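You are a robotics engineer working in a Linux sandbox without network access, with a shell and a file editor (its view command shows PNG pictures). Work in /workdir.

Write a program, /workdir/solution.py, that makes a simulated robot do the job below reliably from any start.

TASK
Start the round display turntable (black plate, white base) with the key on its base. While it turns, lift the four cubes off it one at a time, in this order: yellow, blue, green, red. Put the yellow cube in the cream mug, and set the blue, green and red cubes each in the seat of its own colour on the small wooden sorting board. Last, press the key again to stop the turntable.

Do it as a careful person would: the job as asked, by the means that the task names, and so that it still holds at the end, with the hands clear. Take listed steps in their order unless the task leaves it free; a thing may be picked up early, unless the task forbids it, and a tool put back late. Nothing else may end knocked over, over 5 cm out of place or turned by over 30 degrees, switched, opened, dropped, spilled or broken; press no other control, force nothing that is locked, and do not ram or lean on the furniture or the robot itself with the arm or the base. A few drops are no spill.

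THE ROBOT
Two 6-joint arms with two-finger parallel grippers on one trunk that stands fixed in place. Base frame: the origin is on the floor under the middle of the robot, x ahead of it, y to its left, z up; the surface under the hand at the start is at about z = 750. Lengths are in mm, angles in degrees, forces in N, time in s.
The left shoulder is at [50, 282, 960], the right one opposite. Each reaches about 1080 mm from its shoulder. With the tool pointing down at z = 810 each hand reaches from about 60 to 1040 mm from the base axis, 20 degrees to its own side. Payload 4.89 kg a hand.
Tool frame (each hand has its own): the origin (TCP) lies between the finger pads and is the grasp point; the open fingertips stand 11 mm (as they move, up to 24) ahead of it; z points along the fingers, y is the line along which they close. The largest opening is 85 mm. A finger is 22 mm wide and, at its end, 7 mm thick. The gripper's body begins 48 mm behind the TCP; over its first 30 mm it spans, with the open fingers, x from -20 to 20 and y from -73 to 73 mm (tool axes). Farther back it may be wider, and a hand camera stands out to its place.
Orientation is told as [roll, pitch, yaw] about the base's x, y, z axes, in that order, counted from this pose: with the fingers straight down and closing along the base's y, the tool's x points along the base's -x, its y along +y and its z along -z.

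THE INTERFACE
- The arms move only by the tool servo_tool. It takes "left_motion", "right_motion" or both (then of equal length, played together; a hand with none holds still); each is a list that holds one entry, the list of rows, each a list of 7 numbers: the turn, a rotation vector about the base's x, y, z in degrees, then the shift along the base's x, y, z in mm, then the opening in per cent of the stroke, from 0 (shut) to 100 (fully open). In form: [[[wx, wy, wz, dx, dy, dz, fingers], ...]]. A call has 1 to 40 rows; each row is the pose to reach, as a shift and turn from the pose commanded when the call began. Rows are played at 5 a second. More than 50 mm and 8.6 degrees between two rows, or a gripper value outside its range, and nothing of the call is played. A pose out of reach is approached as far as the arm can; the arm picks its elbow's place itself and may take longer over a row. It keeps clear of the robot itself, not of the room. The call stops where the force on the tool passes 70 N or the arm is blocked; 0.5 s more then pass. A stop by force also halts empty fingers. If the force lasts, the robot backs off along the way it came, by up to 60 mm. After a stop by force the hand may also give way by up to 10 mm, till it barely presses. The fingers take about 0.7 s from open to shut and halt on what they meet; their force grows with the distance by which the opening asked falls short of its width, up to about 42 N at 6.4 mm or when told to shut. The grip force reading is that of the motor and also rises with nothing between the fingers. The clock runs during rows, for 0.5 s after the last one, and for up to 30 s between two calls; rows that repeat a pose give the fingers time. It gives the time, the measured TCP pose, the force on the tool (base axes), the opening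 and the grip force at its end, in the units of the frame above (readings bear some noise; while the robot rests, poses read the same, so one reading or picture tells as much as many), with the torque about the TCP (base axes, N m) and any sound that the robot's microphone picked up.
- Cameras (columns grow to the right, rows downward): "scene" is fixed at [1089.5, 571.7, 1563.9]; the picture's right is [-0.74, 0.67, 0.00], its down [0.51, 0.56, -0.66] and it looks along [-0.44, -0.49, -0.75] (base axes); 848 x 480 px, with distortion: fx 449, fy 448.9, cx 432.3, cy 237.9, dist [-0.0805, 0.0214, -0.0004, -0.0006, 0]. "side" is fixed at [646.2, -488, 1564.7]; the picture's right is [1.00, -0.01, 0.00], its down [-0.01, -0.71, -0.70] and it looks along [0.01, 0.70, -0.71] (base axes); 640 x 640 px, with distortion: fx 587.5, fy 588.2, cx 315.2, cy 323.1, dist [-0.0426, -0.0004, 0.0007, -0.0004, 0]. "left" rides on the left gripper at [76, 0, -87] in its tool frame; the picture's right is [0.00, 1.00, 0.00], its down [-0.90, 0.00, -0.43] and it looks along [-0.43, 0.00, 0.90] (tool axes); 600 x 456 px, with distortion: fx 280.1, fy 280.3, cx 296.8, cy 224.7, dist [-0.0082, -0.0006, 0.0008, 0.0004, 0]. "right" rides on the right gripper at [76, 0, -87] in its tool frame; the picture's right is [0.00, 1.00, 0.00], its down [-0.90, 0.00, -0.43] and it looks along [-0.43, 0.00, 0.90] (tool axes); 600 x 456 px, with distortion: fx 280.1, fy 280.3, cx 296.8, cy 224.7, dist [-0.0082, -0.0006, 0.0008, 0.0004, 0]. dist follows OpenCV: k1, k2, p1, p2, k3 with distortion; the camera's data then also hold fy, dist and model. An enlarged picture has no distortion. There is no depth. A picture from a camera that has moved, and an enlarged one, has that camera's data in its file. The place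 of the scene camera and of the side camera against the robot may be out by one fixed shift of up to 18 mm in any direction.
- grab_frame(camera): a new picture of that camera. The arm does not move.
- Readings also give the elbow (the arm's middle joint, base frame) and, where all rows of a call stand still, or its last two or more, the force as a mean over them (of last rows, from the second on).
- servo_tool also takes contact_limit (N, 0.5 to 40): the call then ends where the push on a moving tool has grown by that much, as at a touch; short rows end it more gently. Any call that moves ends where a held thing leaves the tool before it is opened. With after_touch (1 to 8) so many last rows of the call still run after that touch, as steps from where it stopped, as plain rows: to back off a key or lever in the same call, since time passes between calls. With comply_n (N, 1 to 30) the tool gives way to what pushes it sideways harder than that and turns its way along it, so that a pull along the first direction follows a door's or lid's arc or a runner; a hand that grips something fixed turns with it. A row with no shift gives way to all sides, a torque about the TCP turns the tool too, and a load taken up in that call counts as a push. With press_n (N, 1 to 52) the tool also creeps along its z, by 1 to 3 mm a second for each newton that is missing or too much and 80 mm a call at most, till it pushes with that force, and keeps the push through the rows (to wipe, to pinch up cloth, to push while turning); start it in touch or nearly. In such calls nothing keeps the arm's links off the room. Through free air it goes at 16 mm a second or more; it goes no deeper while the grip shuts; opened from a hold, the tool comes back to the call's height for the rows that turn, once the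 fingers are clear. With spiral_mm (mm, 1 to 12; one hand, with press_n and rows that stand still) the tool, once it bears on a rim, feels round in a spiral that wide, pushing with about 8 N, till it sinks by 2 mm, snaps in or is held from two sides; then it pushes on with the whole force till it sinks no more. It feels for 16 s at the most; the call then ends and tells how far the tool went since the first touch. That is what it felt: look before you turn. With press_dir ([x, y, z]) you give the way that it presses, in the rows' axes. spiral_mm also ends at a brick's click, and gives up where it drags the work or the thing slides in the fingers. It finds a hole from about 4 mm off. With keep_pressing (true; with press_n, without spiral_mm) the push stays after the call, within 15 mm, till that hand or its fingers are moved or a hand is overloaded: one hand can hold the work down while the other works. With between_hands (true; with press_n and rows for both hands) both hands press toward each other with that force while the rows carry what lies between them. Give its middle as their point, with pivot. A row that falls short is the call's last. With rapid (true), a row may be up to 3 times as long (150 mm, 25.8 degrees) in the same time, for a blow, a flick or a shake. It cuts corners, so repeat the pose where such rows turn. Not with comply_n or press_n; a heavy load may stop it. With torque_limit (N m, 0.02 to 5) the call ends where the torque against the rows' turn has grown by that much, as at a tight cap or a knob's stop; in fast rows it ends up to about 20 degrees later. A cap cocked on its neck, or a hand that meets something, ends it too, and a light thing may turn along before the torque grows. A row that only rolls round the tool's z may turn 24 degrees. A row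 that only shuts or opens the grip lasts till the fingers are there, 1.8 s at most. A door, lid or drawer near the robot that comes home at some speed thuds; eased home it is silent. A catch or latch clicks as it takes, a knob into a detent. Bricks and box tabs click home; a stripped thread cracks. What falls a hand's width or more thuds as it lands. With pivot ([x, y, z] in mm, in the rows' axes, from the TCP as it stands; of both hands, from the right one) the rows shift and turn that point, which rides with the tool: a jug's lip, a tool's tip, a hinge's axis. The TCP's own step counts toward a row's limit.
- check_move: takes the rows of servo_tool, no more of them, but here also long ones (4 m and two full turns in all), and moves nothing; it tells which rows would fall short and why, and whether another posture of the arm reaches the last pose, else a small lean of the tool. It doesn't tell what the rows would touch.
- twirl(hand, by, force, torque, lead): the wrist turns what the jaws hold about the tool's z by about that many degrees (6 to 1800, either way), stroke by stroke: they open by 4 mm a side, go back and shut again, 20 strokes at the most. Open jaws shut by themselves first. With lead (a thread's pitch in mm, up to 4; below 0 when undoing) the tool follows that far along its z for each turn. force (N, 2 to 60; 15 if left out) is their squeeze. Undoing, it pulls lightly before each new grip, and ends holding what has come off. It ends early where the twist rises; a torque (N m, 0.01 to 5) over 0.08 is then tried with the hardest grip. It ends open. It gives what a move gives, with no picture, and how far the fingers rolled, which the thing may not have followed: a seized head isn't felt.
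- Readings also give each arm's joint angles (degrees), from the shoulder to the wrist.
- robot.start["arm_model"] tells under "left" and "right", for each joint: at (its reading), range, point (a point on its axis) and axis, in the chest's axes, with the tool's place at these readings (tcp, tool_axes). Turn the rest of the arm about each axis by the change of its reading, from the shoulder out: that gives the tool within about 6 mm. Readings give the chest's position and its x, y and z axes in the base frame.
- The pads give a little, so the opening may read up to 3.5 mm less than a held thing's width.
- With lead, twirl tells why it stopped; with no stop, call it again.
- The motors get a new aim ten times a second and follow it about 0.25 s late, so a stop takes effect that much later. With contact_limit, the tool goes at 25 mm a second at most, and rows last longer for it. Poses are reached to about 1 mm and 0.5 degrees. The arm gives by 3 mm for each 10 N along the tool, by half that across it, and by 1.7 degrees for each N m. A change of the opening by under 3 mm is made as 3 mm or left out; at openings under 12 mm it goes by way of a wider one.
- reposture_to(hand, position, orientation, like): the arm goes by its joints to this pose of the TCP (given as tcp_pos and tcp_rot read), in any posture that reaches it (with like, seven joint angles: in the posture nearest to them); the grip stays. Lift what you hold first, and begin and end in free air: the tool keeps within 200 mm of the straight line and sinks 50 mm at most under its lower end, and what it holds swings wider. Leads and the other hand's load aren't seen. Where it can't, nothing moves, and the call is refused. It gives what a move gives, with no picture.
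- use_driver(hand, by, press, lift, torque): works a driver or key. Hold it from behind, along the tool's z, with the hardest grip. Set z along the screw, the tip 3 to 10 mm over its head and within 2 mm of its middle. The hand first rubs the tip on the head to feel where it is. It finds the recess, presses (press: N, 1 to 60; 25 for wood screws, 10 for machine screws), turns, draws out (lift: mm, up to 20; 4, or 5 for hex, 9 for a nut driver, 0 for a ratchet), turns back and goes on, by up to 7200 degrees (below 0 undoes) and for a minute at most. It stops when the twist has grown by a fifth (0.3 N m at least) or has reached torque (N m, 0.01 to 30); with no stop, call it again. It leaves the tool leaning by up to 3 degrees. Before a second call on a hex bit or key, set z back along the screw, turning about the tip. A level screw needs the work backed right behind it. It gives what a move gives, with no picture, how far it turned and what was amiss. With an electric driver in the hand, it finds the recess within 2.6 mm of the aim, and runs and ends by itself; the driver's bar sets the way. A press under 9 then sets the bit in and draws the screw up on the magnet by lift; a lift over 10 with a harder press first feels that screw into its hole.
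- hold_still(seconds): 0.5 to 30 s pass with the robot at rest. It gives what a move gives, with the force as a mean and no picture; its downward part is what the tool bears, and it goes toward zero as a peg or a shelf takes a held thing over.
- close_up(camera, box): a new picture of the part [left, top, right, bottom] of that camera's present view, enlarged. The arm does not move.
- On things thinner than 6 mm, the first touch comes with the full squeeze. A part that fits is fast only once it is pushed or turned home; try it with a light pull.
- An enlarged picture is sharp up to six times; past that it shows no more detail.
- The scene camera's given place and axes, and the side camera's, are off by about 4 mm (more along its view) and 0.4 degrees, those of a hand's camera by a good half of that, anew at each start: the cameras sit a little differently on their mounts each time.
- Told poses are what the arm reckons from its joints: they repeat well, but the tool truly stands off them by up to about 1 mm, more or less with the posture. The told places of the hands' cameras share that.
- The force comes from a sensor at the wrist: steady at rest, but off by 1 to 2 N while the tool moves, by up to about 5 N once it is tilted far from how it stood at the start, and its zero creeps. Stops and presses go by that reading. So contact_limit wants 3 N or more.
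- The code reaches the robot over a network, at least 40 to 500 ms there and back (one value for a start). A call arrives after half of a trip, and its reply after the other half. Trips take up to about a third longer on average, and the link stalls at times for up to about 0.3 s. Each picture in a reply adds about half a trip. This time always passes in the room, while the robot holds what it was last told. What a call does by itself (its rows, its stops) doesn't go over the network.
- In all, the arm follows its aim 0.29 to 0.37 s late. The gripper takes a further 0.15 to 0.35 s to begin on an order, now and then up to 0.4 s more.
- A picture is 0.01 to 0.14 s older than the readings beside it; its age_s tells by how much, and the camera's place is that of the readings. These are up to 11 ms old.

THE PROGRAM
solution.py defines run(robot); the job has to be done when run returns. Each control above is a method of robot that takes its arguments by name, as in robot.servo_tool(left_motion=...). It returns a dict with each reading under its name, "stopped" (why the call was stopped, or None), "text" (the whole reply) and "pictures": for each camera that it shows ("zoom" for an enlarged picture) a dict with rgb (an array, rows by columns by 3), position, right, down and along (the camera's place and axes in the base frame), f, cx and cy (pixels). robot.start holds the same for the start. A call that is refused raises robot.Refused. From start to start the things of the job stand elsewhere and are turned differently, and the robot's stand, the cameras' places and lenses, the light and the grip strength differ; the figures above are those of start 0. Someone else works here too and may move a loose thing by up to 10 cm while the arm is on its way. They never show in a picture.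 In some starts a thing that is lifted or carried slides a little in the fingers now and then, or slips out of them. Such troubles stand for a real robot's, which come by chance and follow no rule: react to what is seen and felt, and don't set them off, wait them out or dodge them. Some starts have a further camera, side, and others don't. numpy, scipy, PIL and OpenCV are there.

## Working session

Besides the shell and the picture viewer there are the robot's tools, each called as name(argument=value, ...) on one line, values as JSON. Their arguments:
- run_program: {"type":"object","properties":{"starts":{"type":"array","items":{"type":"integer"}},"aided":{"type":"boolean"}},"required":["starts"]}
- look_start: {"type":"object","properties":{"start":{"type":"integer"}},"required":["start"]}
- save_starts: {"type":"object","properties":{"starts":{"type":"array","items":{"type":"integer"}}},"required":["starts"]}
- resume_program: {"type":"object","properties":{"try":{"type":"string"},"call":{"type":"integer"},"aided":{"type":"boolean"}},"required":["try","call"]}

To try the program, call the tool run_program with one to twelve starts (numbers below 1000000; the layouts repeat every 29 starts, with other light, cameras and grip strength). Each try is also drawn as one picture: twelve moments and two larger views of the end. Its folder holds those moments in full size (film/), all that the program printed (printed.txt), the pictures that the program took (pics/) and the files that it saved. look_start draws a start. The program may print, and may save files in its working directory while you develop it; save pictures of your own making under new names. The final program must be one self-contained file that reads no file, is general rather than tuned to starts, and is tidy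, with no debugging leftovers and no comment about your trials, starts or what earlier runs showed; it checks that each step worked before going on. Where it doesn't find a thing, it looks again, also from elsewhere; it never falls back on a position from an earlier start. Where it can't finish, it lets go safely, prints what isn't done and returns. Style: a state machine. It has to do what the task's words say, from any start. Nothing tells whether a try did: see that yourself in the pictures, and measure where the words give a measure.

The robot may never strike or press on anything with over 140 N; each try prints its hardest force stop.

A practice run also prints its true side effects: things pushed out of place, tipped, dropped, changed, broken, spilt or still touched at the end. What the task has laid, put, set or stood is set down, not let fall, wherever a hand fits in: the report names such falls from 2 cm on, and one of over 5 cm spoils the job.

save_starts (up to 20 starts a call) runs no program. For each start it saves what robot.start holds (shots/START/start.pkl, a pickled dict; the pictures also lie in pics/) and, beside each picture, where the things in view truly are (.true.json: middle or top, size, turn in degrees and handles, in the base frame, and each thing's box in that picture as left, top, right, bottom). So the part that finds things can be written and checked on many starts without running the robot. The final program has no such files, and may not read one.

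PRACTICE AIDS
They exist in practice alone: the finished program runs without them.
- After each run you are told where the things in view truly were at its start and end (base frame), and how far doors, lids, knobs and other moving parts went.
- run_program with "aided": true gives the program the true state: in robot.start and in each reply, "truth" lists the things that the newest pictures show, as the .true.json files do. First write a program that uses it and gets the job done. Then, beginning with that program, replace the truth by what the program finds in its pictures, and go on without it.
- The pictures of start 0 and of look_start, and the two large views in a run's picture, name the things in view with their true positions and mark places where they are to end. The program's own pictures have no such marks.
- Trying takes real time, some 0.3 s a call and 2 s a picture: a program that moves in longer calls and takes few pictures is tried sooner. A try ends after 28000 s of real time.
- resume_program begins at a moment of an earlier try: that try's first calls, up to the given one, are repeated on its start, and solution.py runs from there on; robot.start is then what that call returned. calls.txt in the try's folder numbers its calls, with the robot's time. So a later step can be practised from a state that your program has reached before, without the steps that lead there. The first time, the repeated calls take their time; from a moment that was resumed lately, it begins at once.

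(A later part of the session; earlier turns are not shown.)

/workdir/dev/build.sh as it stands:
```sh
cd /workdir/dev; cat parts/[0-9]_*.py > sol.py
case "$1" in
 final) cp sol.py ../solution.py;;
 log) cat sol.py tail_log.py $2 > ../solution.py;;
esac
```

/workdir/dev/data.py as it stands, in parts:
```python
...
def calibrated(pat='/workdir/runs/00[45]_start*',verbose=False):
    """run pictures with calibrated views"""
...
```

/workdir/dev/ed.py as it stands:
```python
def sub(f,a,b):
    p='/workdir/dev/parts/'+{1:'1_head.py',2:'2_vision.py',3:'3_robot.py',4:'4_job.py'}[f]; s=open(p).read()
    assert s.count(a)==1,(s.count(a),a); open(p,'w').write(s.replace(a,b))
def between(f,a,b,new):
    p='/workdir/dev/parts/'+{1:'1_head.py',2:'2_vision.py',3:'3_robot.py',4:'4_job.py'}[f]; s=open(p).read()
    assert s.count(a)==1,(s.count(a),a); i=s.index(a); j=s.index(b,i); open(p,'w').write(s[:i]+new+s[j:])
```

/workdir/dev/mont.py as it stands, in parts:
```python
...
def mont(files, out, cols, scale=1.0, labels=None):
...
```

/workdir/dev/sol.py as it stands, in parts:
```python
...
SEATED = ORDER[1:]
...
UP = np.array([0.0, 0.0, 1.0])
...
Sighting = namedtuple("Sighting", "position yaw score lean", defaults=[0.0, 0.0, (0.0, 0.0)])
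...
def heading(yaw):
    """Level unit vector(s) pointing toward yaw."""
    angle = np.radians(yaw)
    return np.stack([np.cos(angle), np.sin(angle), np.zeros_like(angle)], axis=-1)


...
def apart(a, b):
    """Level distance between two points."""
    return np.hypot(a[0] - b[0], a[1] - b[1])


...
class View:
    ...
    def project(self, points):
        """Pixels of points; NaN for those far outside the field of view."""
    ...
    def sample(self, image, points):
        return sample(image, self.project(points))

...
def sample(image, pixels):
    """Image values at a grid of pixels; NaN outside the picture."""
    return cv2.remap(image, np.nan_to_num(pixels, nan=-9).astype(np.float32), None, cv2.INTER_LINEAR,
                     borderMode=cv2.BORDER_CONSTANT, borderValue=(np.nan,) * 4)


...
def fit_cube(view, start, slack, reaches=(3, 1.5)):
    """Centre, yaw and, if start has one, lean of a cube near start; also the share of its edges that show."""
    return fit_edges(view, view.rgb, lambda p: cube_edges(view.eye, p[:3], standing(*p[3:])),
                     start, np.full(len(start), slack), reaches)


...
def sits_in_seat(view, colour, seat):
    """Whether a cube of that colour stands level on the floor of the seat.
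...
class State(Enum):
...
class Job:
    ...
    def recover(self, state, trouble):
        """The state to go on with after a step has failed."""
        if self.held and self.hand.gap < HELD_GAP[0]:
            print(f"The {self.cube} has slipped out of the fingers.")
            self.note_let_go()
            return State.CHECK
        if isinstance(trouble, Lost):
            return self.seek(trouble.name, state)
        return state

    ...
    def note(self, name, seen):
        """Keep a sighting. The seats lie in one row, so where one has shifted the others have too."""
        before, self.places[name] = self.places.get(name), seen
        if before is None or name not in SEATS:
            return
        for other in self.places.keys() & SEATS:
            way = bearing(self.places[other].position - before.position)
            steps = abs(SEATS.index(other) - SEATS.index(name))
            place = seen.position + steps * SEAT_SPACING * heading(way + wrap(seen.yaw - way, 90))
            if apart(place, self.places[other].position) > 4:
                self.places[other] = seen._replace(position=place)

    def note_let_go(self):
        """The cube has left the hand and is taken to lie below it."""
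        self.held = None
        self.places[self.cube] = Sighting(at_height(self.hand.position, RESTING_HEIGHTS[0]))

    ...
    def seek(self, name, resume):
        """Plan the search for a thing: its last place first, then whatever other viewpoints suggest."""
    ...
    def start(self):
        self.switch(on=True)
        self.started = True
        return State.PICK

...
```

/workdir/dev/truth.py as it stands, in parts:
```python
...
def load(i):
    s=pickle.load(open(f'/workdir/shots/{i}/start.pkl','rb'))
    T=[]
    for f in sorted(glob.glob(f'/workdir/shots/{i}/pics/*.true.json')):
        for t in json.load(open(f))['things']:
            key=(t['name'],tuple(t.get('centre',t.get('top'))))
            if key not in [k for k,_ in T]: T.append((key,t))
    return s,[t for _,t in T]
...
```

run_program(starts=[2011,2012,2017,2020,2024,2027], aided=true)

```text
start 2011: the program ran to its end; ended at 308 s after 128 calls; force stops 0; side effects: none; picture: runs/021_start2011/film.png
truly, at the start (base frame, mm): turntable key middle [585.0, 14.0, 772.0], slid to -0.0 (shut 0.0, open 2.0); cube middle [653.0, -54.0, 892.0], turned -135.0 degrees; cocoa mug top [931.0, 39.0, 757.0], turned -54.0 degrees; cube middle [653.0, -54.0, 862.0], turned -135.0 degrees; blue seat of the sorting board top [430.0, -235.0, 756.0], turned -135.0 degrees; cube middle [653.0, -54.0, 832.0], turned -135.0 degrees; green seat of the sorting board top [469.0, -196.0, 756.0], turned -135.0 degrees; cube middle [653.0, -54.0, 802.0], turned -135.0 degrees; red seat of the sorting board top [508.0, -157.0, 756.0], turned -135.0 degrees; turntable plate middle [653.0, -54.0, 784.0], turned to 0.0 degrees (shut 0.0, open 360.0); display turntable middle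 [641.0, -43.0, 765.0], turned -135.0 degrees; barrel plug middle [765.0, -295.0, 755.0], turned 63.0 degrees; sorting board middle [469.0, -196.0, 758.0], turned -135.0 degrees; ferrite bead middle [820.0, -317.0, 756.0], turned 65.0 degrees; bauble middle [1009.0, -377.0, 1032.0], turned -105.0 degrees
truly, at the end (base frame, mm): turntable key middle [585.0, 14.0, 772.0], slid to -0.0 (shut 0.0, open 2.0); cube middle [924.0, 30.0, 772.0], turned -111.0 degrees; cocoa mug top [931.0, 39.0, 757.0], turned -54.0 degrees; cube middle [430.0, -236.0, 771.0], turned -45.0 degrees; blue seat of the sorting board top [430.0, -235.0, 756.0], turned -135.0 degrees; cube middle [468.0, -196.0, 771.0], turned 45.0 degrees; green seat of the sorting board top [469.0, -196.0, 756.0], turned -135.0 degrees; cube middle [507.0, -158.0, 771.0], turned -135.0 degrees; red seat of the sorting board top [508.0, -157.0, 756.0], turned -135.0 degrees
truly, parts that move: turntable key slides from 0 (shut) to 2 (open) mm: -0 at the start, -0 to -0 on the way, -0 at the end; turntable plate turns from 0 (shut) to 360 (open) degrees: 0 at the start, 0 to 6086.1 on the way, 6086.1 at the end; read key slides from 0 (shut) to 2 (open) mm: -0 at the start, -0 to -0 on the way, -0 at the end
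PLAN {'blue': ('travel', 0.4), 'yellow': ('travel', 0.83), 'green': ('lift', 0.99)}
PLACE: INJECTED drop at [950.0, 34.2, 917.8]
The yellow cube has slipped out of the fingers.
The yellow cube is in the mug.
PLACE: INJECTED drop at [477.7, -192.5, 904.9]
The blue cube has slipped out of the fingers.
The blue cube is not seen in the blue seat.
The blue cube is in the blue seat.
PICK: INJECTED drop at [652.1, -54.2, 883.0]
The green cube is in the green seat.
The red cube is in the red seat.
The job is done.

start 2012: the program ran to its end; ended at 237 s after 108 calls; force stops 0; side effects: none; picture: runs/021_start2012/film.png
truly, at the start (base frame, mm): turntable key middle [815.0, 173.0, 772.0], slid to -0.0 (shut 0.0, open 2.0); cube middle [883.0, 105.0, 892.0], turned -135.0 degrees; cocoa mug top [1013.0, 194.0, 757.0], turned 29.0 degrees; cube middle [883.0, 105.0, 862.0], turned -135.0 degrees; blue seat of the sorting board top [660.0, -75.0, 756.0], turned -135.0 degrees; cube middle [883.0, 105.0, 832.0], turned -135.0 degrees; green seat of the sorting board top [699.0, -36.0, 756.0], turned -135.0 degrees; cube middle [883.0, 105.0, 802.0], turned -135.0 degrees; red seat of the sorting board top [738.0, 3.0, 756.0], turned -135.0 degrees; sorting board middle [699.0, -36.0, 758.0], turned -135.0 degrees; barrel plug middle [730.0, -402.0, 755.0], turned 63.0 degrees; ferrite bead middle [785.0, -423.0, 756.0], turned 65.0 degrees
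truly, at the end (base frame, mm): turntable key middle [815.0, 173.0, 772.0], slid to -0.0 (shut 0.0, open 2.0); cube middle [1017.0, 200.0, 772.0], turned -16.0 degrees; cocoa mug top [1013.0, 194.0, 757.0], turned 29.0 degrees; cube middle [660.0, -75.0, 771.0], turned 45.0 degrees; blue seat of the sorting board top [660.0, -75.0, 756.0], turned -135.0 degrees; cube middle [698.0, -36.0, 775.0], turned -134.0 degrees; green seat of the sorting board top [699.0, -36.0, 756.0], turned -135.0 degrees; cube middle [738.0, 3.0, 771.0], turned -135.0 degrees; red seat of the sorting board top [738.0, 3.0, 756.0], turned -135.0 degrees; turntable plate middle [883.0, 105.0, 784.0], turned to 4550.6 degrees (shut 0.0, open 360.0); display turntable middle [872.0, 117.0, 765.0], turned -135.0 degrees; mug middle [1029.0, 203.0, 797.0], turned 29.0 degrees; sorting board middle [699.0, -36.0, 758.0], turned -135.0 degrees
truly, parts that move: turntable key slides from 0 (shut) to 2 (open) mm: -0 at the start, -0 to -0 on the way, -0 at the end; turntable plate turns from 0 (shut) to 360 (open) degrees: 0 at the start, 0 to 4550.6 on the way, 4550.6 at the end; read key slides from 0 (shut) to 2 (open) mm: -0 at the start, -0 to -0 on the way, -0 at the end
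PLAN {'yellow': ('lower', 0.16), 'green': ('over', 0.19), 'red': ('lower', 0.56)}
PLACE: the fingers are empty
The yellow cube has slipped out of the fingers.
The yellow cube is in the mug.
The blue cube is in the blue seat.
PLACE: INJECTED drop at [698.6, -36.7, 827.2]
The green cube has slipped out of the fingers.
The green cube is in the green seat.
PLACE: the cube has not come down on the seat's floor
The red cube is in the red seat.
The job is done.

start 2017: the program ran to its end; ended at 274 s after 138 calls; force stops 0; side effects: none; picture: runs/021_start2017/film.png
truly, at the start (base frame, mm): turntable key middle [771.0, -64.0, 772.0], slid to -0.0 (shut 0.0, open 2.0); cube middle [839.0, -132.0, 892.0], turned -135.0 degrees; cocoa mug top [990.0, 133.0, 757.0], turned -159.0 degrees; cube middle [839.0, -132.0, 862.0], turned -135.0 degrees; blue seat of the sorting board top [617.0, -312.0, 756.0], turned -135.0 degrees; cube middle [839.0, -132.0, 832.0], turned -135.0 degrees; green seat of the sorting board top [656.0, -274.0, 756.0], turned -135.0 degrees; cube middle [839.0, -132.0, 802.0], turned -135.0 degrees; red seat of the sorting board top [694.0, -235.0, 756.0], turned -135.0 degrees; barrel plug middle [730.0, -401.0, 755.0], turned 63.0 degrees; ferrite bead middle [785.0, -423.0, 756.0], turned 65.0 degrees; sorting board middle [656.0, -274.0, 758.0], turned -135.0 degrees; bauble middle [974.0, -483.0, 1032.0], turned -105.0 degrees; fairy light middle [864.0, -646.0, 752.0]; bauble middle [1029.0, -476.0, 1188.0], turned -112.0 degrees
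truly, at the end (base frame, mm): turntable key middle [771.0, -64.0, 772.0], slid to -0.0 (shut 0.0, open 2.0); cube middle [993.0, 140.0, 772.0], turned 8.0 degrees; cocoa mug top [990.0, 133.0, 757.0], turned -159.0 degrees; cube middle [617.0, -313.0, 771.0], turned 135.0 degrees; blue seat of the sorting board top [617.0, -312.0, 756.0], turned -135.0 degrees; cube middle [655.0, -274.0, 771.0], turned 136.0 degrees; green seat of the sorting board top [656.0, -274.0, 756.0], turned -135.0 degrees; cube middle [694.0, -235.0, 771.0], turned 135.0 degrees; red seat of the sorting board top [694.0, -235.0, 756.0], turned -135.0 degrees
truly, parts that move: turntable key slides from 0 (shut) to 2 (open) mm: -0 at the start, -0 to -0 on the way, -0 at the end; turntable plate turns from 0 (shut) to 360 (open) degrees: -0 at the start, -0 to 5410.4 on the way, 5410.4 at the end; read key slides from 0 (shut) to 2 (open) mm: -0 at the start, -0 to -0 on the way, -0 at the end
PLAN {'red': ('travel', 0.03), 'green': ('travel', 0.01), 'yellow': ('lower', 0.08)}
PLACE: the fingers are empty
The yellow cube has slipped out of the fingers.
The yellow cube is in the mug.
The blue cube is in the blue seat.
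PLACE: INJECTED drop at [758.2, -192.2, 878.0]
The green cube has slipped out of the fingers.
The green cube is not seen in the green seat.
The green cube is in the green seat.
PLACE: INJECTED drop at [765.3, -180.9, 856.4]
The red cube has slipped out of the fingers.
The red cube is not seen in the red seat.
The red cube is in the red seat.
The job is done.

start 2020: the program ran to its end; ended at 240 s after 112 calls; force stops 0; side effects: none; picture: runs/021_start2020/film.png
truly, at the start (base frame, mm): turntable key middle [580.0, 9.0, 772.0], slid to -0.0 (shut 0.0, open 2.0); cube middle [648.0, -59.0, 892.0], turned -135.0 degrees; cocoa mug top [841.0, 15.0, 757.0], turned -126.0 degrees; cube middle [648.0, -59.0, 862.0], turned -135.0 degrees; blue seat of the sorting board top [425.0, -240.0, 756.0], turned -135.0 degrees; cube middle [648.0, -59.0, 832.0], turned -135.0 degrees; green seat of the sorting board top [464.0, -201.0, 756.0], turned -135.0 degrees; cube middle [648.0, -59.0, 802.0], turned -135.0 degrees; red seat of the sorting board top [503.0, -162.0, 756.0], turned -135.0 degrees; sorting board middle [464.0, -201.0, 758.0], turned -135.0 degrees; barrel plug middle [730.0, -331.0, 755.0], turned 63.0 degrees; turntable plate middle [648.0, -59.0, 784.0], turned to 0.0 degrees (shut 0.0, open 360.0); ferrite bead middle [785.0, -353.0, 756.0], turned 65.0 degrees; display turntable middle [636.0, -48.0, 765.0], turned -135.0 degrees
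truly, at the end (base frame, mm): turntable key middle [580.0, 9.0, 772.0], slid to -0.0 (shut 0.0, open 2.0); cube middle [848.0, 17.0, 772.0], turned 93.0 degrees; cocoa mug top [841.0, 15.0, 757.0], turned -126.0 degrees; cube middle [425.0, -240.0, 771.0], turned 135.0 degrees; blue seat of the sorting board top [425.0, -240.0, 756.0], turned -135.0 degrees; cube middle [463.0, -200.0, 771.0], turned -138.0 degrees; green seat of the sorting board top [464.0, -201.0, 756.0], turned -135.0 degrees; cube middle [502.0, -162.0, 771.0], turned -44.0 degrees; red seat of the sorting board top [503.0, -162.0, 756.0], turned -135.0 degrees
truly, parts that move: turntable key slides from 0 (shut) to 2 (open) mm: -0 at the start, -0 to -0 on the way, -0 at the end; turntable plate turns from 0 (shut) to 360 (open) degrees: 0 at the start, 0 to 4599 on the way, 4599 at the end; read key slides from 0 (shut) to 2 (open) mm: -0 at the start, -0 to -0 on the way, -0 at the end
PLAN {'green': ('lower', 0.46), 'red': ('lift', 0.71), 'yellow': ('travel', 0.57)}
PLACE: INJECTED drop at [868.9, 29.5, 934.2]
The yellow cube has slipped out of the fingers.
The yellow cube is in the mug.
The blue cube is in the blue seat.
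PLACE: the fingers are empty
The green cube has slipped out of the fingers.
CHECK: stopped in row 3 (right hand): the held thing left the tool; the commanded pose is now the measured one
The green cube is in the green seat.
PICK: INJECTED drop at [647.1, -58.6, 852.8]
The red cube is in the red seat.
The job is done.

start 2024: the program ran to its end; ended at 294 s after 153 calls; force stops 0; side effects: none; picture: runs/021_start2024/film.png
truly, at the start (base frame, mm): turntable key middle [604.0, -38.0, 772.0], slid to -0.0 (shut 0.0, open 2.0); cube middle [672.0, -106.0, 892.0], turned -135.0 degrees; cocoa mug top [976.0, -21.0, 757.0], turned -154.0 degrees; cube middle [672.0, -106.0, 862.0], turned -135.0 degrees; blue seat of the sorting board top [449.0, -286.0, 756.0], turned -135.0 degrees; cube middle [672.0, -106.0, 832.0], turned -135.0 degrees; green seat of the sorting board top [488.0, -247.0, 756.0], turned -135.0 degrees; cube middle [672.0, -106.0, 802.0], turned -135.0 degrees; red seat of the sorting board top [527.0, -208.0, 756.0], turned -135.0 degrees; turntable plate middle [672.0, -106.0, 784.0], turned to 0.0 degrees (shut 0.0, open 360.0); display turntable middle [660.0, -95.0, 765.0], turned -135.0 degrees; sorting board middle [488.0, -247.0, 758.0], turned -135.0 degrees
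truly, at the end (base frame, mm): turntable key middle [604.0, -38.0, 772.0], slid to -0.0 (shut 0.0, open 2.0); cube middle [983.0, -21.0, 772.0], turned 121.0 degrees; cocoa mug top [976.0, -21.0, 757.0], turned -154.0 degrees; cube middle [449.0, -287.0, 771.0], turned 45.0 degrees; blue seat of the sorting board top [449.0, -286.0, 756.0], turned -135.0 degrees; cube middle [487.0, -248.0, 771.0], turned 45.0 degrees; green seat of the sorting board top [488.0, -247.0, 756.0], turned -135.0 degrees; cube middle [527.0, -208.0, 771.0], turned 114.0 degrees; red seat of the sorting board top [527.0, -208.0, 756.0], turned -135.0 degrees
truly, parts that move: turntable key slides from 0 (shut) to 2 (open) mm: -0 at the start, -0 to -0 on the way, -0 at the end; turntable plate turns from 0 (shut) to 360 (open) degrees: 0 at the start, 0 to 5956 on the way, 5956 at the end; read key slides from 0 (shut) to 2 (open) mm: -0 at the start, -0 to -0 on the way, -0 at the end
PLAN {'green': ('travel', 0.01), 'yellow': ('travel', 0.44), 'red': ('travel', 0.87)}
PLACE: INJECTED drop at [892.7, -47.3, 937.5]
The yellow cube has slipped out of the fingers.
The yellow cube is not seen in the mug.
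The yellow cube is in the mug.
The blue cube is in the blue seat.
PLACE: INJECTED drop at [592.9, -167.0, 878.6]
The green cube has slipped out of the fingers.
The green cube is not seen in the green seat.
The green cube is in the green seat.
PLACE: INJECTED drop at [549.9, -185.5, 859.2]
The red cube has slipped out of the fingers.
The red cube is not seen in the red seat.
The red cube is in the red seat.
The job is done.

start 2027: the program ran to its end; ended at 297 s after 157 calls; force stops 0; side effects: none; picture: runs/021_start2027/film.png
truly, at the start (base frame, mm): turntable key middle [645.0, 133.0, 772.0], slid to -0.0 (shut 0.0, open 2.0); cube middle [713.0, 65.0, 892.0], turned -135.0 degrees; cocoa mug top [904.0, 106.0, 757.0], turned 73.0 degrees; cube middle [713.0, 65.0, 862.0], turned -135.0 degrees; blue seat of the sorting board top [490.0, -115.0, 756.0], turned -135.0 degrees; cube middle [713.0, 65.0, 832.0], turned -135.0 degrees; green seat of the sorting board top [529.0, -76.0, 756.0], turned -135.0 degrees; cube middle [713.0, 65.0, 802.0], turned -135.0 degrees; red seat of the sorting board top [568.0, -37.0, 756.0], turned -135.0 degrees; sorting board middle [529.0, -76.0, 758.0], turned -135.0 degrees; turntable plate middle [713.0, 65.0, 784.0], turned to 0.0 degrees (shut 0.0, open 360.0); display turntable middle [701.0, 77.0, 765.0], turned -135.0 degrees
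truly, at the end (base frame, mm): turntable key middle [645.0, 133.0, 772.0], slid to -0.0 (shut 0.0, open 2.0); cube middle [906.0, 106.0, 772.0], turned -21.0 degrees; cube middle [490.0, -111.0, 771.0], turned -136.0 degrees; blue seat of the sorting board top [490.0, -112.0, 756.0], turned -136.0 degrees; cube middle [530.0, -73.0, 771.0], turned 134.0 degrees; green seat of the sorting board top [529.0, -73.0, 756.0], turned -136.0 degrees; cube middle [569.0, -35.0, 771.0], turned 133.0 degrees; red seat of the sorting board top [569.0, -35.0, 756.0], turned -136.0 degrees
truly, parts that move: turntable key slides from 0 (shut) to 2 (open) mm: -0 at the start, -0 to -0 on the way, -0 at the end; turntable plate turns from 0 (shut) to 360 (open) degrees: 0 at the start, 0 to 6063 on the way, 6063 at the end; read key slides from 0 (shut) to 2 (open) mm: -0 at the start, -0 to -0 on the way, -0 at the end
PLAN {'red': ('lower', 0.21), 'yellow': ('lift', 0.26), 'green': ('travel', 0.46)}
PICK: INJECTED drop at [710.1, 64.6, 944.0]
The yellow cube is in the mug.
The blue cube is in the blue seat.
PLACE: INJECTED drop at [574.1, -74.5, 875.4]
The green cube has slipped out of the fingers.
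The green cube is not seen in the green seat.
The green cube is in the green seat.
PLACE: the fingers are empty
The red cube has slipped out of the fingers.
The red cube is in the red seat.
The blue cube is not seen in the blue seat.
The blue cube is in the blue seat.
The job is done.
```

```bash
cd /workdir/dev; cat mont.py; cat > t_lean.py <<'E'
from sol import *; from data import *; from mont import mont
ims=[]
for pat,col in (('021_start2012','green'),('021_start2024','red'),('021_start2027','blue')):
    for e in calibrated('/workdir/runs/'+pat):
        tag,_,c=e['tag'].partition(':')
        if tag in('check','review') and c==col:
            t=next(t for t in (e['now'] or [])+e['T'] if t['name'].startswith(c+' seat')); top=np.array(t['top']); v=e['view']
            cube=min((x for x in e['now'] if x['name']=='cube'),key=lambda x:apart(x['centre'],top))
            ex=np.r_[top+15*UP,t['yaw']]
            print(e['file'][14:],tag,{k:cube[k] for k in cube if k not in('box','name')},np.round(fit_cube(v,ex,1.5)[0]-ex,1),round(fit_cube(v,ex,1.5)[1],2),sits_in_seat(v,c,Sighting(top,t['yaw'])))
            c0=np.maximum(v.project(top+15*UP).astype(int)-60,0)
            ims.append(cv2.resize(np.uint8(v.rgb[...,::-1][c0[1]:c0[1]+120,c0[0]:c0[0]+120]),(300,300),interpolation=cv2.INTER_CUBIC))
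mont(ims,'/tmp/m.png',4,1)
E
python t_lean.py
```

```text
import sys, cv2, numpy as np
def mont(files, out, cols, scale=1.0, labels=None):
    ims=[cv2.imread(f) if isinstance(f,str) else f for f in files]
    ims=[cv2.resize(i,None,fx=scale,fy=scale,interpolation=cv2.INTER_AREA if scale<1 else cv2.INTER_CUBIC) for i in ims]
    h=max(i.shape[0] for i in ims); w=max(i.shape[1] for i in ims)
    rows=(len(ims)+cols-1)//cols
    M=np.zeros((rows*h,cols*w,3),np.uint8)
    for k,i in enumerate(ims):
        r,c=divmod(k,cols); M[r*h:r*h+i.shape[0],c*w:c*w+i.shape[1]]=i
        if labels: cv2.putText(M,str(labels[k]),(c*w+5,r*h+22),0,0.7,(0,255,255),2)
    cv2.imwrite(out,M)
021_start2012/pics/083_left.png check {'centre': [698.0, -36.0, 775.0], 'size': [30.0, 30.0, 30.0], 'yaw': -134.0, 'tilt': 21, 'foot_top_z': [756.0, 795.0]} [ 0.2 -0.7 -1.  -0. ] 0.38 False
021_start2012/pics/112_left.png review {'centre': [698.0, -36.0, 775.0], 'size': [30.0, 30.0, 30.0], 'yaw': -134.0, 'tilt': 21, 'foot_top_z': [756.0, 795.0]} [ 1.1 -1.5 -5.4  0.4] 0.45 False
021_start2012/pics/115_left.png review {'centre': [698.0, -36.0, 775.0], 'size': [30.0, 30.0, 30.0], 'yaw': -134.0, 'tilt': 21, 'foot_top_z': [756.0, 795.0]} [-1.5 -0.7  3.5 -0.1] 0.62 True
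021_start2024/pics/137_right.png check {'centre': [487.0, -248.0, 771.0], 'size': [30.0, 30.0, 30.0], 'yaw': 45.0, 'tilt': 0, 'foot_top_z': [756.0, 786.0]} [ 0.9 -0.3  0.8  0.2] 0.41 False
021_start2024/pics/139_right.png check {'centre': [487.0, -248.0, 771.0], 'size': [30.0, 30.0, 30.0], 'yaw': 45.0, 'tilt': 0, 'foot_top_z': [756.0, 786.0]} [ 0.6 -0.7  2.7  0.6] 0.36 False
021_start2024/pics/160_right.png check {'centre': [527.0, -208.0, 771.0], 'size': [30.0, 30.0, 30.0], 'yaw': 114.0, 'tilt': 90, 'foot_top_z': [756.0, 786.0]} [ 0.4 -0.5  0.6 -0.4] 0.59 True
021_start2024/pics/162_right.png review {'centre': [527.0, -208.0, 771.0], 'size': [30.0, 30.0, 30.0], 'yaw': 114.0, 'tilt': 90, 'foot_top_z': [756.0, 786.0]} [ 0.5 -0.5  0.7 -0.4] 0.7 True
021_start2027/pics/080_left.png check {'centre': [489.0, -115.0, 771.0], 'size': [30.0, 30.0, 30.0], 'yaw': 135.0, 'tilt': 0, 'foot_top_z': [756.0, 786.0]} [-1.2  0.8  0.2  0. ] 0.84 True
021_start2027/pics/141_left.png review {'centre': [490.0, -110.0, 771.0], 'size': [30.0, 30.0, 30.0], 'yaw': 134.0, 'tilt': 0, 'foot_top_z': [756.0, 786.0]} [-0.2  0.  -1.3  0.7] 0.39 False
021_start2027/pics/143_left.png review {'centre': [490.0, -110.0, 771.0], 'size': [30.0, 30.0, 30.0], 'yaw': 134.0, 'tilt': 0, 'foot_top_z': [756.0, 786.0]} [-2.   0.9 -0.3  0.4] 0.5 True
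021_start2027/pics/164_left.png check {'centre': [490.0, -111.0, 771.0], 'size': [30.0, 30.0, 30.0], 'yaw': -136.0, 'tilt': 0, 'foot_top_z': [756.0, 786.0]} [-1.4  1.9  1.   0. ] 0.91 True
021_start2027/pics/170_left.png review {'centre': [490.0, -111.0, 771.0], 'size': [30.0, 30.0, 30.0], 'yaw': -136.0, 'tilt': 0, 'foot_top_z': [756.0, 786.0]} [-1.2  1.7  0.8  0.2] 0.95 True
```

View /tmp/m.png

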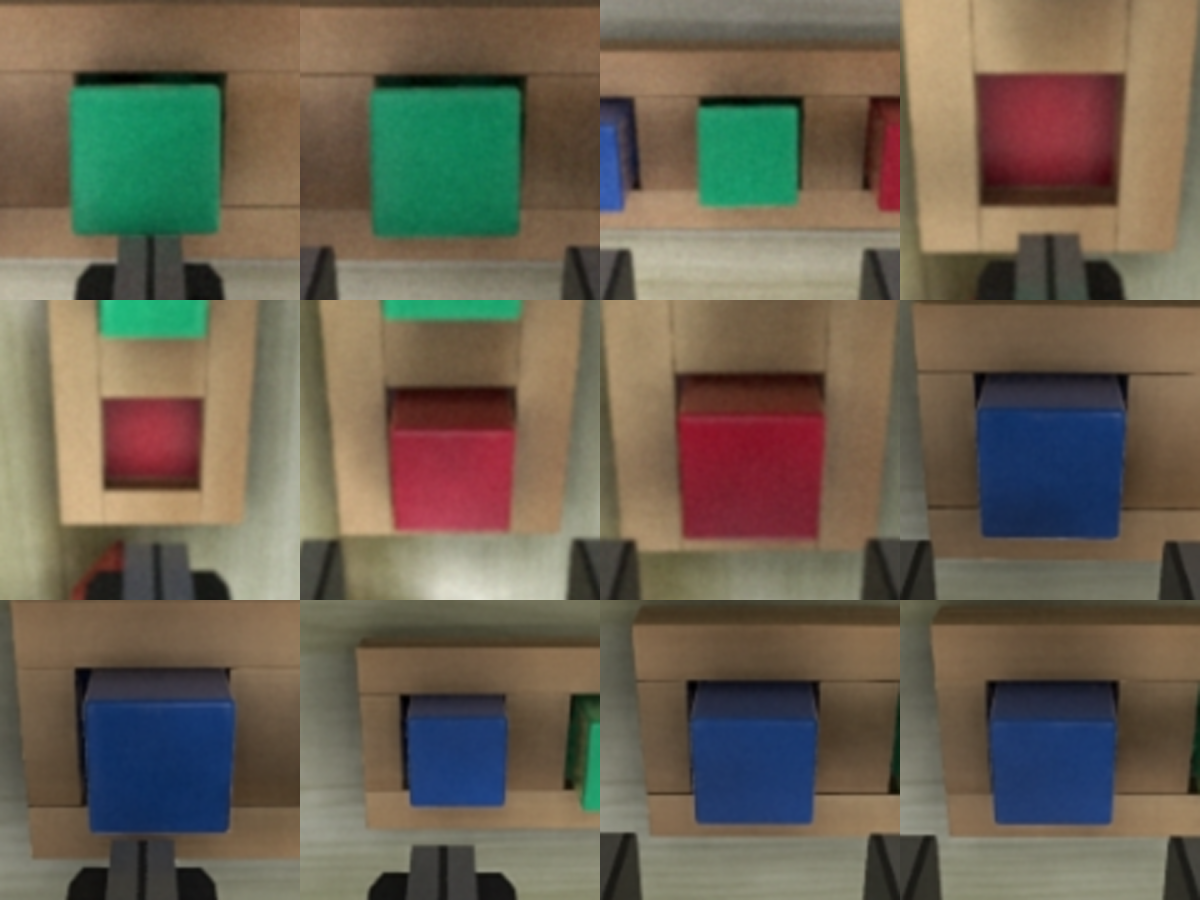

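```bash
cd /workdir/dev; python - <<'E'
from ed import *
sub(4,'''            self.note_let_go()
            return State.CHECK
''','''            self.note_let_go()
            # Even in its seat a fallen cube may lie askew, so it is taken and set down anew.
            return self.seek(self.cube, State.PICK) if self.colour in SEATED else State.CHECK
''')
sub(4,'''            if apart(place, self.places[other].position) > 4:''','''            if apart(place, self.places[other].position) > 2:''')
E
sh build.sh log fault_drop_noside.py; cat fault_board.py
```

```text
import random as _random
_plan = None
def _FAULT(spy, name, k):
    global _plan
    job = spy.job
    if _plan is None:
        rng = _random.Random(str(spy.start['left_tcp_pos']) + str(spy.start['pictures']['scene']['f']) + 'b')
        _plan = {c: (rng.uniform(5, 45), rng.uniform(-14, 14)) for c in SEATED}
    if name != 'servo_tool' or not job or not job.to_do or job.colour not in _plan: return
    stack = [f.name for f in _tb.extract_stack()]
    key = job.hand.side + '_motion' if job.hand else None
    if key not in k or 'bring_over' not in stack: return
    back, aside = _plan.pop(job.colour)
    rows = k[key][0]; last = np.array(rows[-1]); way = unit(at_height(job.plate - job.places[job.target].position, 0))
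    last[3:6] += back * way + aside * np.cross(UP, way) + 25 * UP
    rows = [[*(last[:6] * s).tolist(), 0] for s in np.linspace(0, 1, 9)[1:]]
    spy._r.servo_tool(**{key: [rows + rows[-1:] + [rows[-1][:6] + [48]] * 3]})
    o = spy._r.servo_tool(**{key: [[[0] * 6 + [0]] * 2]})
    o['stopped'] = 'INJ %.0f %.0f' % (back, aside)
    return o
```

run_program(starts=[2012,2020,2027], aided=true)

```text
start 2012: the program ran to its end; ended at 267 s after 122 calls; force stops 0; side effects: none; picture: runs/022_start2012/film.png
truly, at the start (base frame, mm): turntable key middle [815.0, 173.0, 772.0], slid to -0.0 (shut 0.0, open 2.0); cube middle [883.0, 105.0, 892.0], turned -135.0 degrees; cocoa mug top [1013.0, 194.0, 757.0], turned 29.0 degrees; cube middle [883.0, 105.0, 862.0], turned -135.0 degrees; blue seat of the sorting board top [660.0, -75.0, 756.0], turned -135.0 degrees; cube middle [883.0, 105.0, 832.0], turned -135.0 degrees; green seat of the sorting board top [699.0, -36.0, 756.0], turned -135.0 degrees; cube middle [883.0, 105.0, 802.0], turned -135.0 degrees; red seat of the sorting board top [738.0, 3.0, 756.0], turned -135.0 degrees; sorting board middle [699.0, -36.0, 758.0], turned -135.0 degrees; barrel plug middle [730.0, -402.0, 755.0], turned 63.0 degrees; ferrite bead middle [785.0, -423.0, 756.0], turned 65.0 degrees
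truly, at the end (base frame, mm): turntable key middle [815.0, 173.0, 772.0], slid to -0.0 (shut 0.0, open 2.0); cube middle [1007.0, 194.0, 772.0], turned -110.0 degrees; cocoa mug top [1013.0, 194.0, 757.0], turned 29.0 degrees; cube middle [660.0, -75.0, 771.0], turned -45.0 degrees; blue seat of the sorting board top [660.0, -75.0, 756.0], turned -135.0 degrees; cube middle [699.0, -36.0, 771.0], turned -45.0 degrees; green seat of the sorting board top [699.0, -36.0, 756.0], turned -135.0 degrees; cube middle [738.0, 3.0, 771.0], turned -135.0 degrees; red seat of the sorting board top [738.0, 3.0, 756.0], turned -135.0 degrees; turntable plate middle [883.0, 105.0, 784.0], turned to 5209.1 degrees (shut 0.0, open 360.0); display turntable middle [872.0, 117.0, 765.0], turned -135.0 degrees; mug middle [1029.0, 203.0, 797.0], turned 29.0 degrees; sorting board middle [699.0, -36.0, 758.0], turned -135.0 degrees
truly, parts that move: turntable key slides from 0 (shut) to 2 (open) mm: -0 at the start, -0 to -0 on the way, -0 at the end; turntable plate turns from 0 (shut) to 360 (open) degrees: 0 at the start, 0 to 5209.1 on the way, 5209.1 at the end; read key slides from 0 (shut) to 2 (open) mm: -0 at the start, -0 to -0 on the way, -0 at the end
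PLAN {'yellow': ('lower', 0.16), 'green': ('over', 0.19), 'red': ('lower', 0.56)}
PLACE: the fingers are empty
The yellow cube has slipped out of the fingers.
The yellow cube is in the mug.
The blue cube is in the blue seat.
PLACE: INJECTED drop at [697.7, -35.8, 826.9]
The green cube has slipped out of the fingers.
The green cube is in the green seat.
PLACE: the cube has not come down on the seat's floor
The red cube is in the red seat.
The job is done.

start 2020: the program ran to its end; ended at 277 s after 129 calls; force stops 0; side effects: none; picture: runs/022_start2020/film.png
truly, at the start (base frame, mm): turntable key middle [580.0, 9.0, 772.0], slid to -0.0 (shut 0.0, open 2.0); cube middle [648.0, -59.0, 892.0], turned -135.0 degrees; cocoa mug top [841.0, 15.0, 757.0], turned -126.0 degrees; cube middle [648.0, -59.0, 862.0], turned -135.0 degrees; blue seat of the sorting board top [425.0, -240.0, 756.0], turned -135.0 degrees; cube middle [648.0, -59.0, 832.0], turned -135.0 degrees; green seat of the sorting board top [464.0, -201.0, 756.0], turned -135.0 degrees; cube middle [648.0, -59.0, 802.0], turned -135.0 degrees; red seat of the sorting board top [503.0, -162.0, 756.0], turned -135.0 degrees; sorting board middle [464.0, -201.0, 758.0], turned -135.0 degrees; barrel plug middle [730.0, -331.0, 755.0], turned 63.0 degrees; turntable plate middle [648.0, -59.0, 784.0], turned to 0.0 degrees (shut 0.0, open 360.0); ferrite bead middle [785.0, -353.0, 756.0], turned 65.0 degrees; display turntable middle [636.0, -48.0, 765.0], turned -135.0 degrees
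truly, at the end (base frame, mm): turntable key middle [580.0, 9.0, 772.0], slid to -0.0 (shut 0.0, open 2.0); cube middle [838.0, 18.0, 772.0], turned 90.0 degrees; cocoa mug top [841.0, 15.0, 757.0], turned -126.0 degrees; cube middle [424.0, -240.0, 771.0], turned 136.0 degrees; blue seat of the sorting board top [425.0, -240.0, 756.0], turned -135.0 degrees; cube middle [464.0, -201.0, 771.0], turned -135.0 degrees; green seat of the sorting board top [464.0, -201.0, 756.0], turned -135.0 degrees; cube middle [502.0, -162.0, 771.0], turned 135.0 degrees; red seat of the sorting board top [503.0, -162.0, 756.0], turned -135.0 degrees
truly, parts that move: turntable key slides from 0 (shut) to 2 (open) mm: -0 at the start, -0 to -0 on the way, -0 at the end; turntable plate turns from 0 (shut) to 360 (open) degrees: 0 at the start, 0 to 5490.9 on the way, 5490.9 at the end; read key slides from 0 (shut) to 2 (open) mm: -0 at the start, -0 to -0 on the way, -0 at the end
PLAN {'green': ('lower', 0.46), 'red': ('lift', 0.71), 'yellow': ('travel', 0.57)}
PLACE: INJECTED drop at [869.0, 29.7, 933.9]
The yellow cube has slipped out of the fingers.
The yellow cube is in the mug.
The blue cube is in the blue seat.
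PLACE: the fingers are empty
The green cube has slipped out of the fingers.
SEARCH: stopped in row 3 (right hand): the held thing left the tool; the commanded pose is now the measured one
The green cube is in the green seat.
PICK: INJECTED drop at [647.6, -59.7, 853.1]
The red cube is in the red seat.
The job is done.

start 2027: the program ran to its end; ended at 284 s after 143 calls; force stops 0; side effects: none; picture: runs/022_start2027/film.png
truly, at the start (base frame, mm): turntable key middle [645.0, 133.0, 772.0], slid to -0.0 (shut 0.0, open 2.0); cube middle [713.0, 65.0, 892.0], turned -135.0 degrees; cocoa mug top [904.0, 106.0, 757.0], turned 73.0 degrees; cube middle [713.0, 65.0, 862.0], turned -135.0 degrees; blue seat of the sorting board top [490.0, -115.0, 756.0], turned -135.0 degrees; cube middle [713.0, 65.0, 832.0], turned -135.0 degrees; green seat of the sorting board top [529.0, -76.0, 756.0], turned -135.0 degrees; cube middle [713.0, 65.0, 802.0], turned -135.0 degrees; red seat of the sorting board top [568.0, -37.0, 756.0], turned -135.0 degrees; sorting board middle [529.0, -76.0, 758.0], turned -135.0 degrees; turntable plate middle [713.0, 65.0, 784.0], turned to 0.0 degrees (shut 0.0, open 360.0); display turntable middle [701.0, 77.0, 765.0], turned -135.0 degrees
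truly, at the end (base frame, mm): turntable key middle [645.0, 133.0, 772.0], slid to -0.0 (shut 0.0, open 2.0); cube middle [905.0, 102.0, 772.0], turned -23.0 degrees; cube middle [490.0, -115.0, 771.0], turned 135.0 degrees; blue seat of the sorting board top [490.0, -115.0, 756.0], turned -135.0 degrees; cube middle [529.0, -76.0, 771.0], turned 135.0 degrees; green seat of the sorting board top [529.0, -76.0, 756.0], turned -135.0 degrees; cube middle [568.0, -37.0, 771.0], turned -135.0 degrees; red seat of the sorting board top [568.0, -37.0, 756.0], turned -135.0 degrees
truly, parts that move: turntable key slides from 0 (shut) to 2 (open) mm: -0 at the start, -0 to -0 on the way, -0 at the end; turntable plate turns from 0 (shut) to 360 (open) degrees: 0 at the start, 0 to 5717 on the way, 5717 at the end; read key slides from 0 (shut) to 2 (open) mm: -0 at the start, -0 to -0 on the way, -0 at the end
PLAN {'red': ('lower', 0.21), 'yellow': ('lift', 0.26), 'green': ('travel', 0.46)}
PICK: INJECTED drop at [710.3, 65.4, 943.8]
The yellow cube is in the mug.
The blue cube is in the blue seat.
PLACE: INJECTED drop at [573.8, -75.4, 875.6]
The green cube has slipped out of the fingers.
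The green cube is in the green seat.
PLACE: the fingers are empty
The red cube has slipped out of the fingers.
The red cube is in the red seat.
The job is done.
```

```bash
cd /workdir/dev; cat > t_tilts.py <<'E'
import pickle,sys,glob
for d in sorted(glob.glob('/workdir/runs/'+sys.argv[1]+'_start*')):
    L=pickle.load(open(d+'/log.pkl','rb')); seen=set()
    for i,e in enumerate(L):
        for t in e['reply'].get('truth') or []:
            if t['name']=='cube' and 5<t.get('tilt',0)%90<85 and e['tag'].startswith('pick') and t['centre'][2]<790:
                k=(e['tag'].split(':')[-1],tuple(t['centre']),t['tilt'])
                if k not in seen: seen.add(k); print(d[14:],i,e['tag'],k[1:])
E
python t_tilts.py 022; python t_tilts.py 021; python t_tilts.py 015; grep -n -A32 'INJECTED' /workdir/runs/022_start2012/trace.txt | sed -n '/green/p;/held/p' | cut -c1-170 | head -40
```

```text
021_start2012 61 pick:red ((698.0, -36.0, 775.0), 21)
53-        > held None
69-        > held ([-0.1, 0.0, 21.4], 3.0)
73-        > green seat ([698.6, -36.2, 756.0], 45.0, 1.0)
75-        > held ([-1.4, 0.0, 20.9], 3.0)
79-        > held None
98:58 servo_tool place/put_in_seat:green 144.9 left [697.7, -35.8, 826.9] [0.2, 0.1, -45.3] F [0.2, 0.3, 0.1] gap 0.0 INJECTED drop at [697.7, -35.8, 826.9] []
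99-        > green seat ([698.7, -36.6, 756.0], 44.7, 0.93)
100-        > held ([-0.9, 0.0, 20.8], 0.0)
101-59 servo_tool search:green 147.3 left [671.4, -16.8, 1008.6] [0.0, -9.2, -35.4] F [0.0, 0.6, -0.5] gap 0.0  []
102-        > green cube ([697.7, -35.8, 765.0], 0.0, 0.0)
103-        > held None
104-60 servo_tool search:green 149.9 left [671.5, -16.8, 1008.4] [0.0, -9.2, -35.5] F [0.3, 0.4, -0.3] gap 85.3  []
105-61 grab_frame search:green
106-62 servo_tool pick:green 153.4 left [682.2, 39.8, 861.5] [-0.2, -5.0, -69.9] F [-0.6, 0.1, -0.4] gap 85.3  []
107-        > green cube ([682.0, 40.6, 765.0], 20.1, 0.9)
108-63 hold_still pick:green 154.7 left [682.3, 39.8, 861.7] [-0.2, -4.9, -69.9] F [-0.5, 0.1, -0.7] gap 85.3  []
109-64 grab_frame pick:green
110-65 hold_still pick:green 156.5 left [682.2, 39.8, 861.7] [-0.2, -4.9, -69.9] F [-0.4, 0.1, -0.5] gap 85.3  []
111-66 servo_tool pick/take:green 159.2 left [682.0, 41.1, 825.9] [0.1, 0.1, -69.3] F [0.1, 0.4, -0.2] gap 55.1  []
112-        > green cube ([681.8, 41.3, 765.0], 20.7, 0.94)
113-67 servo_tool pick/take/feel:green 160.7 left [681.9, 41.1, 811.6] [0.1, 0.1, -69.3] F [0.0, 0.5, 0.0] gap 55.1  []
114-68 servo_tool pick/take:green 166.0 left [681.6, 41.5, 816.5] [0.1, 0.1, -69.3] F [-0.4, 0.1, -0.5] gap 29.9  []
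115-69 servo_tool place:green 168.2 left [709.0, -47.2, 884.9] [-0.3, -5.1, -45.1] F [-0.1, 0.5, -0.5] gap 29.9  []
116-        > held ([0.0, 0.0, 21.0], 0.0)
117-70 grab_frame place:green
118-71 servo_tool place/put_in_seat:green 172.0 left [698.7, -35.8, 826.9] [-0.2, 0.1, -45.1] F [0.2, 0.3, -0.1] gap 29.9  []
119-        > green seat ([698.5, -36.5, 756.0], 45.1, 0.95)
120-        > held ([-0.3, -0.0, 21.2], 0.0)
121-72 servo_tool place/put_in_seat/feel:green 175.5 left [698.2, -36.2, 791.9] [-0.2, 0.1, -45.1] F [-0.6, 0.3, 0.1] gap 29.9 stopped in row 14 (left hand): the force on
122-73 servo_tool place/put_in_seat:green 177.7 left [698.2, -36.1, 792.0] [-0.2, 0.1, -45.1] F [-0.8, 0.3, -0.2] gap 42.8  []
123-        > green cube ([698.2, -36.2, 765.0], 0.0, 0.0)
124-        > held None
125-74 servo_tool place/put_in_seat:green 179.5 left [698.3, -36.3, 827.0] [-0.2, 0.1, -45.1] F [0.0, -0.2, -0.4] gap 42.8  []
126-75 servo_tool check:green 180.8 left [707.3, -45.1, 826.1] [0.3, -0.1, -45.1] F [-0.5, 0.1, -0.8] gap 42.8  []
127-76 grab_frame check:green
150-        > held ([-0.4, 0.0, 35.3], 0.0)
154-        > held None
160-99 servo_tool review:green 229.1 left [707.2, -45.2, 827.1] [0.1, -0.2, -44.8] F [-0.2, 0.6, 0.0] gap 42.8  []
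161-100 grab_frame review:green
```

```bash
cd /workdir/dev; cat > fault_lean.py <<'E'

import random as _random
_plan = None
def _FAULT(spy, name, k):
    global _plan
    job = spy.job
    if _plan is None:
        rng = _random.Random(str(spy.start['left_tcp_pos']) + str(spy.start['pictures']['scene']['f']) + 'c')
        _plan = {c: (side, rng.uniform(4, 8)) for c, side in zip(SEATED, rng.sample(range(4), 3))}
    if name != 'servo_tool' or not job or not job.to_do or job.colour not in _plan: return
    stack = [f.name for f in _tb.extract_stack()]
    key = job.hand.side + '_motion' if job.hand else None
    if key not in k or 'lower_held' not in stack: return
    side, off = _plan.pop(job.colour)
    shift = off * heading(job.hand.yaw + 90 * side) - 23.5 * UP
    rows = [[0, 0, 0, *(shift * s).tolist(), 0] for s in (0.3, 0.6, 0.9, 1, 1, 1)]
    rows += [rows[-1][:6] + [58]] * 4 + [[0, 0, 0, *(shift + z * UP).tolist(), 58] for z in (15, 30, 45)]
    spy._r.servo_tool(**{key: [rows]})
    o = spy._r.servo_tool(**{key: [[[0] * 6 + [0]] * 2]})
    o['stopped'] = 'INJ side %d off %.0f' % (side, off); print(o['stopped'])
    return o
E
sh build.sh log fault_lean.py
```

```text
(no output)
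```

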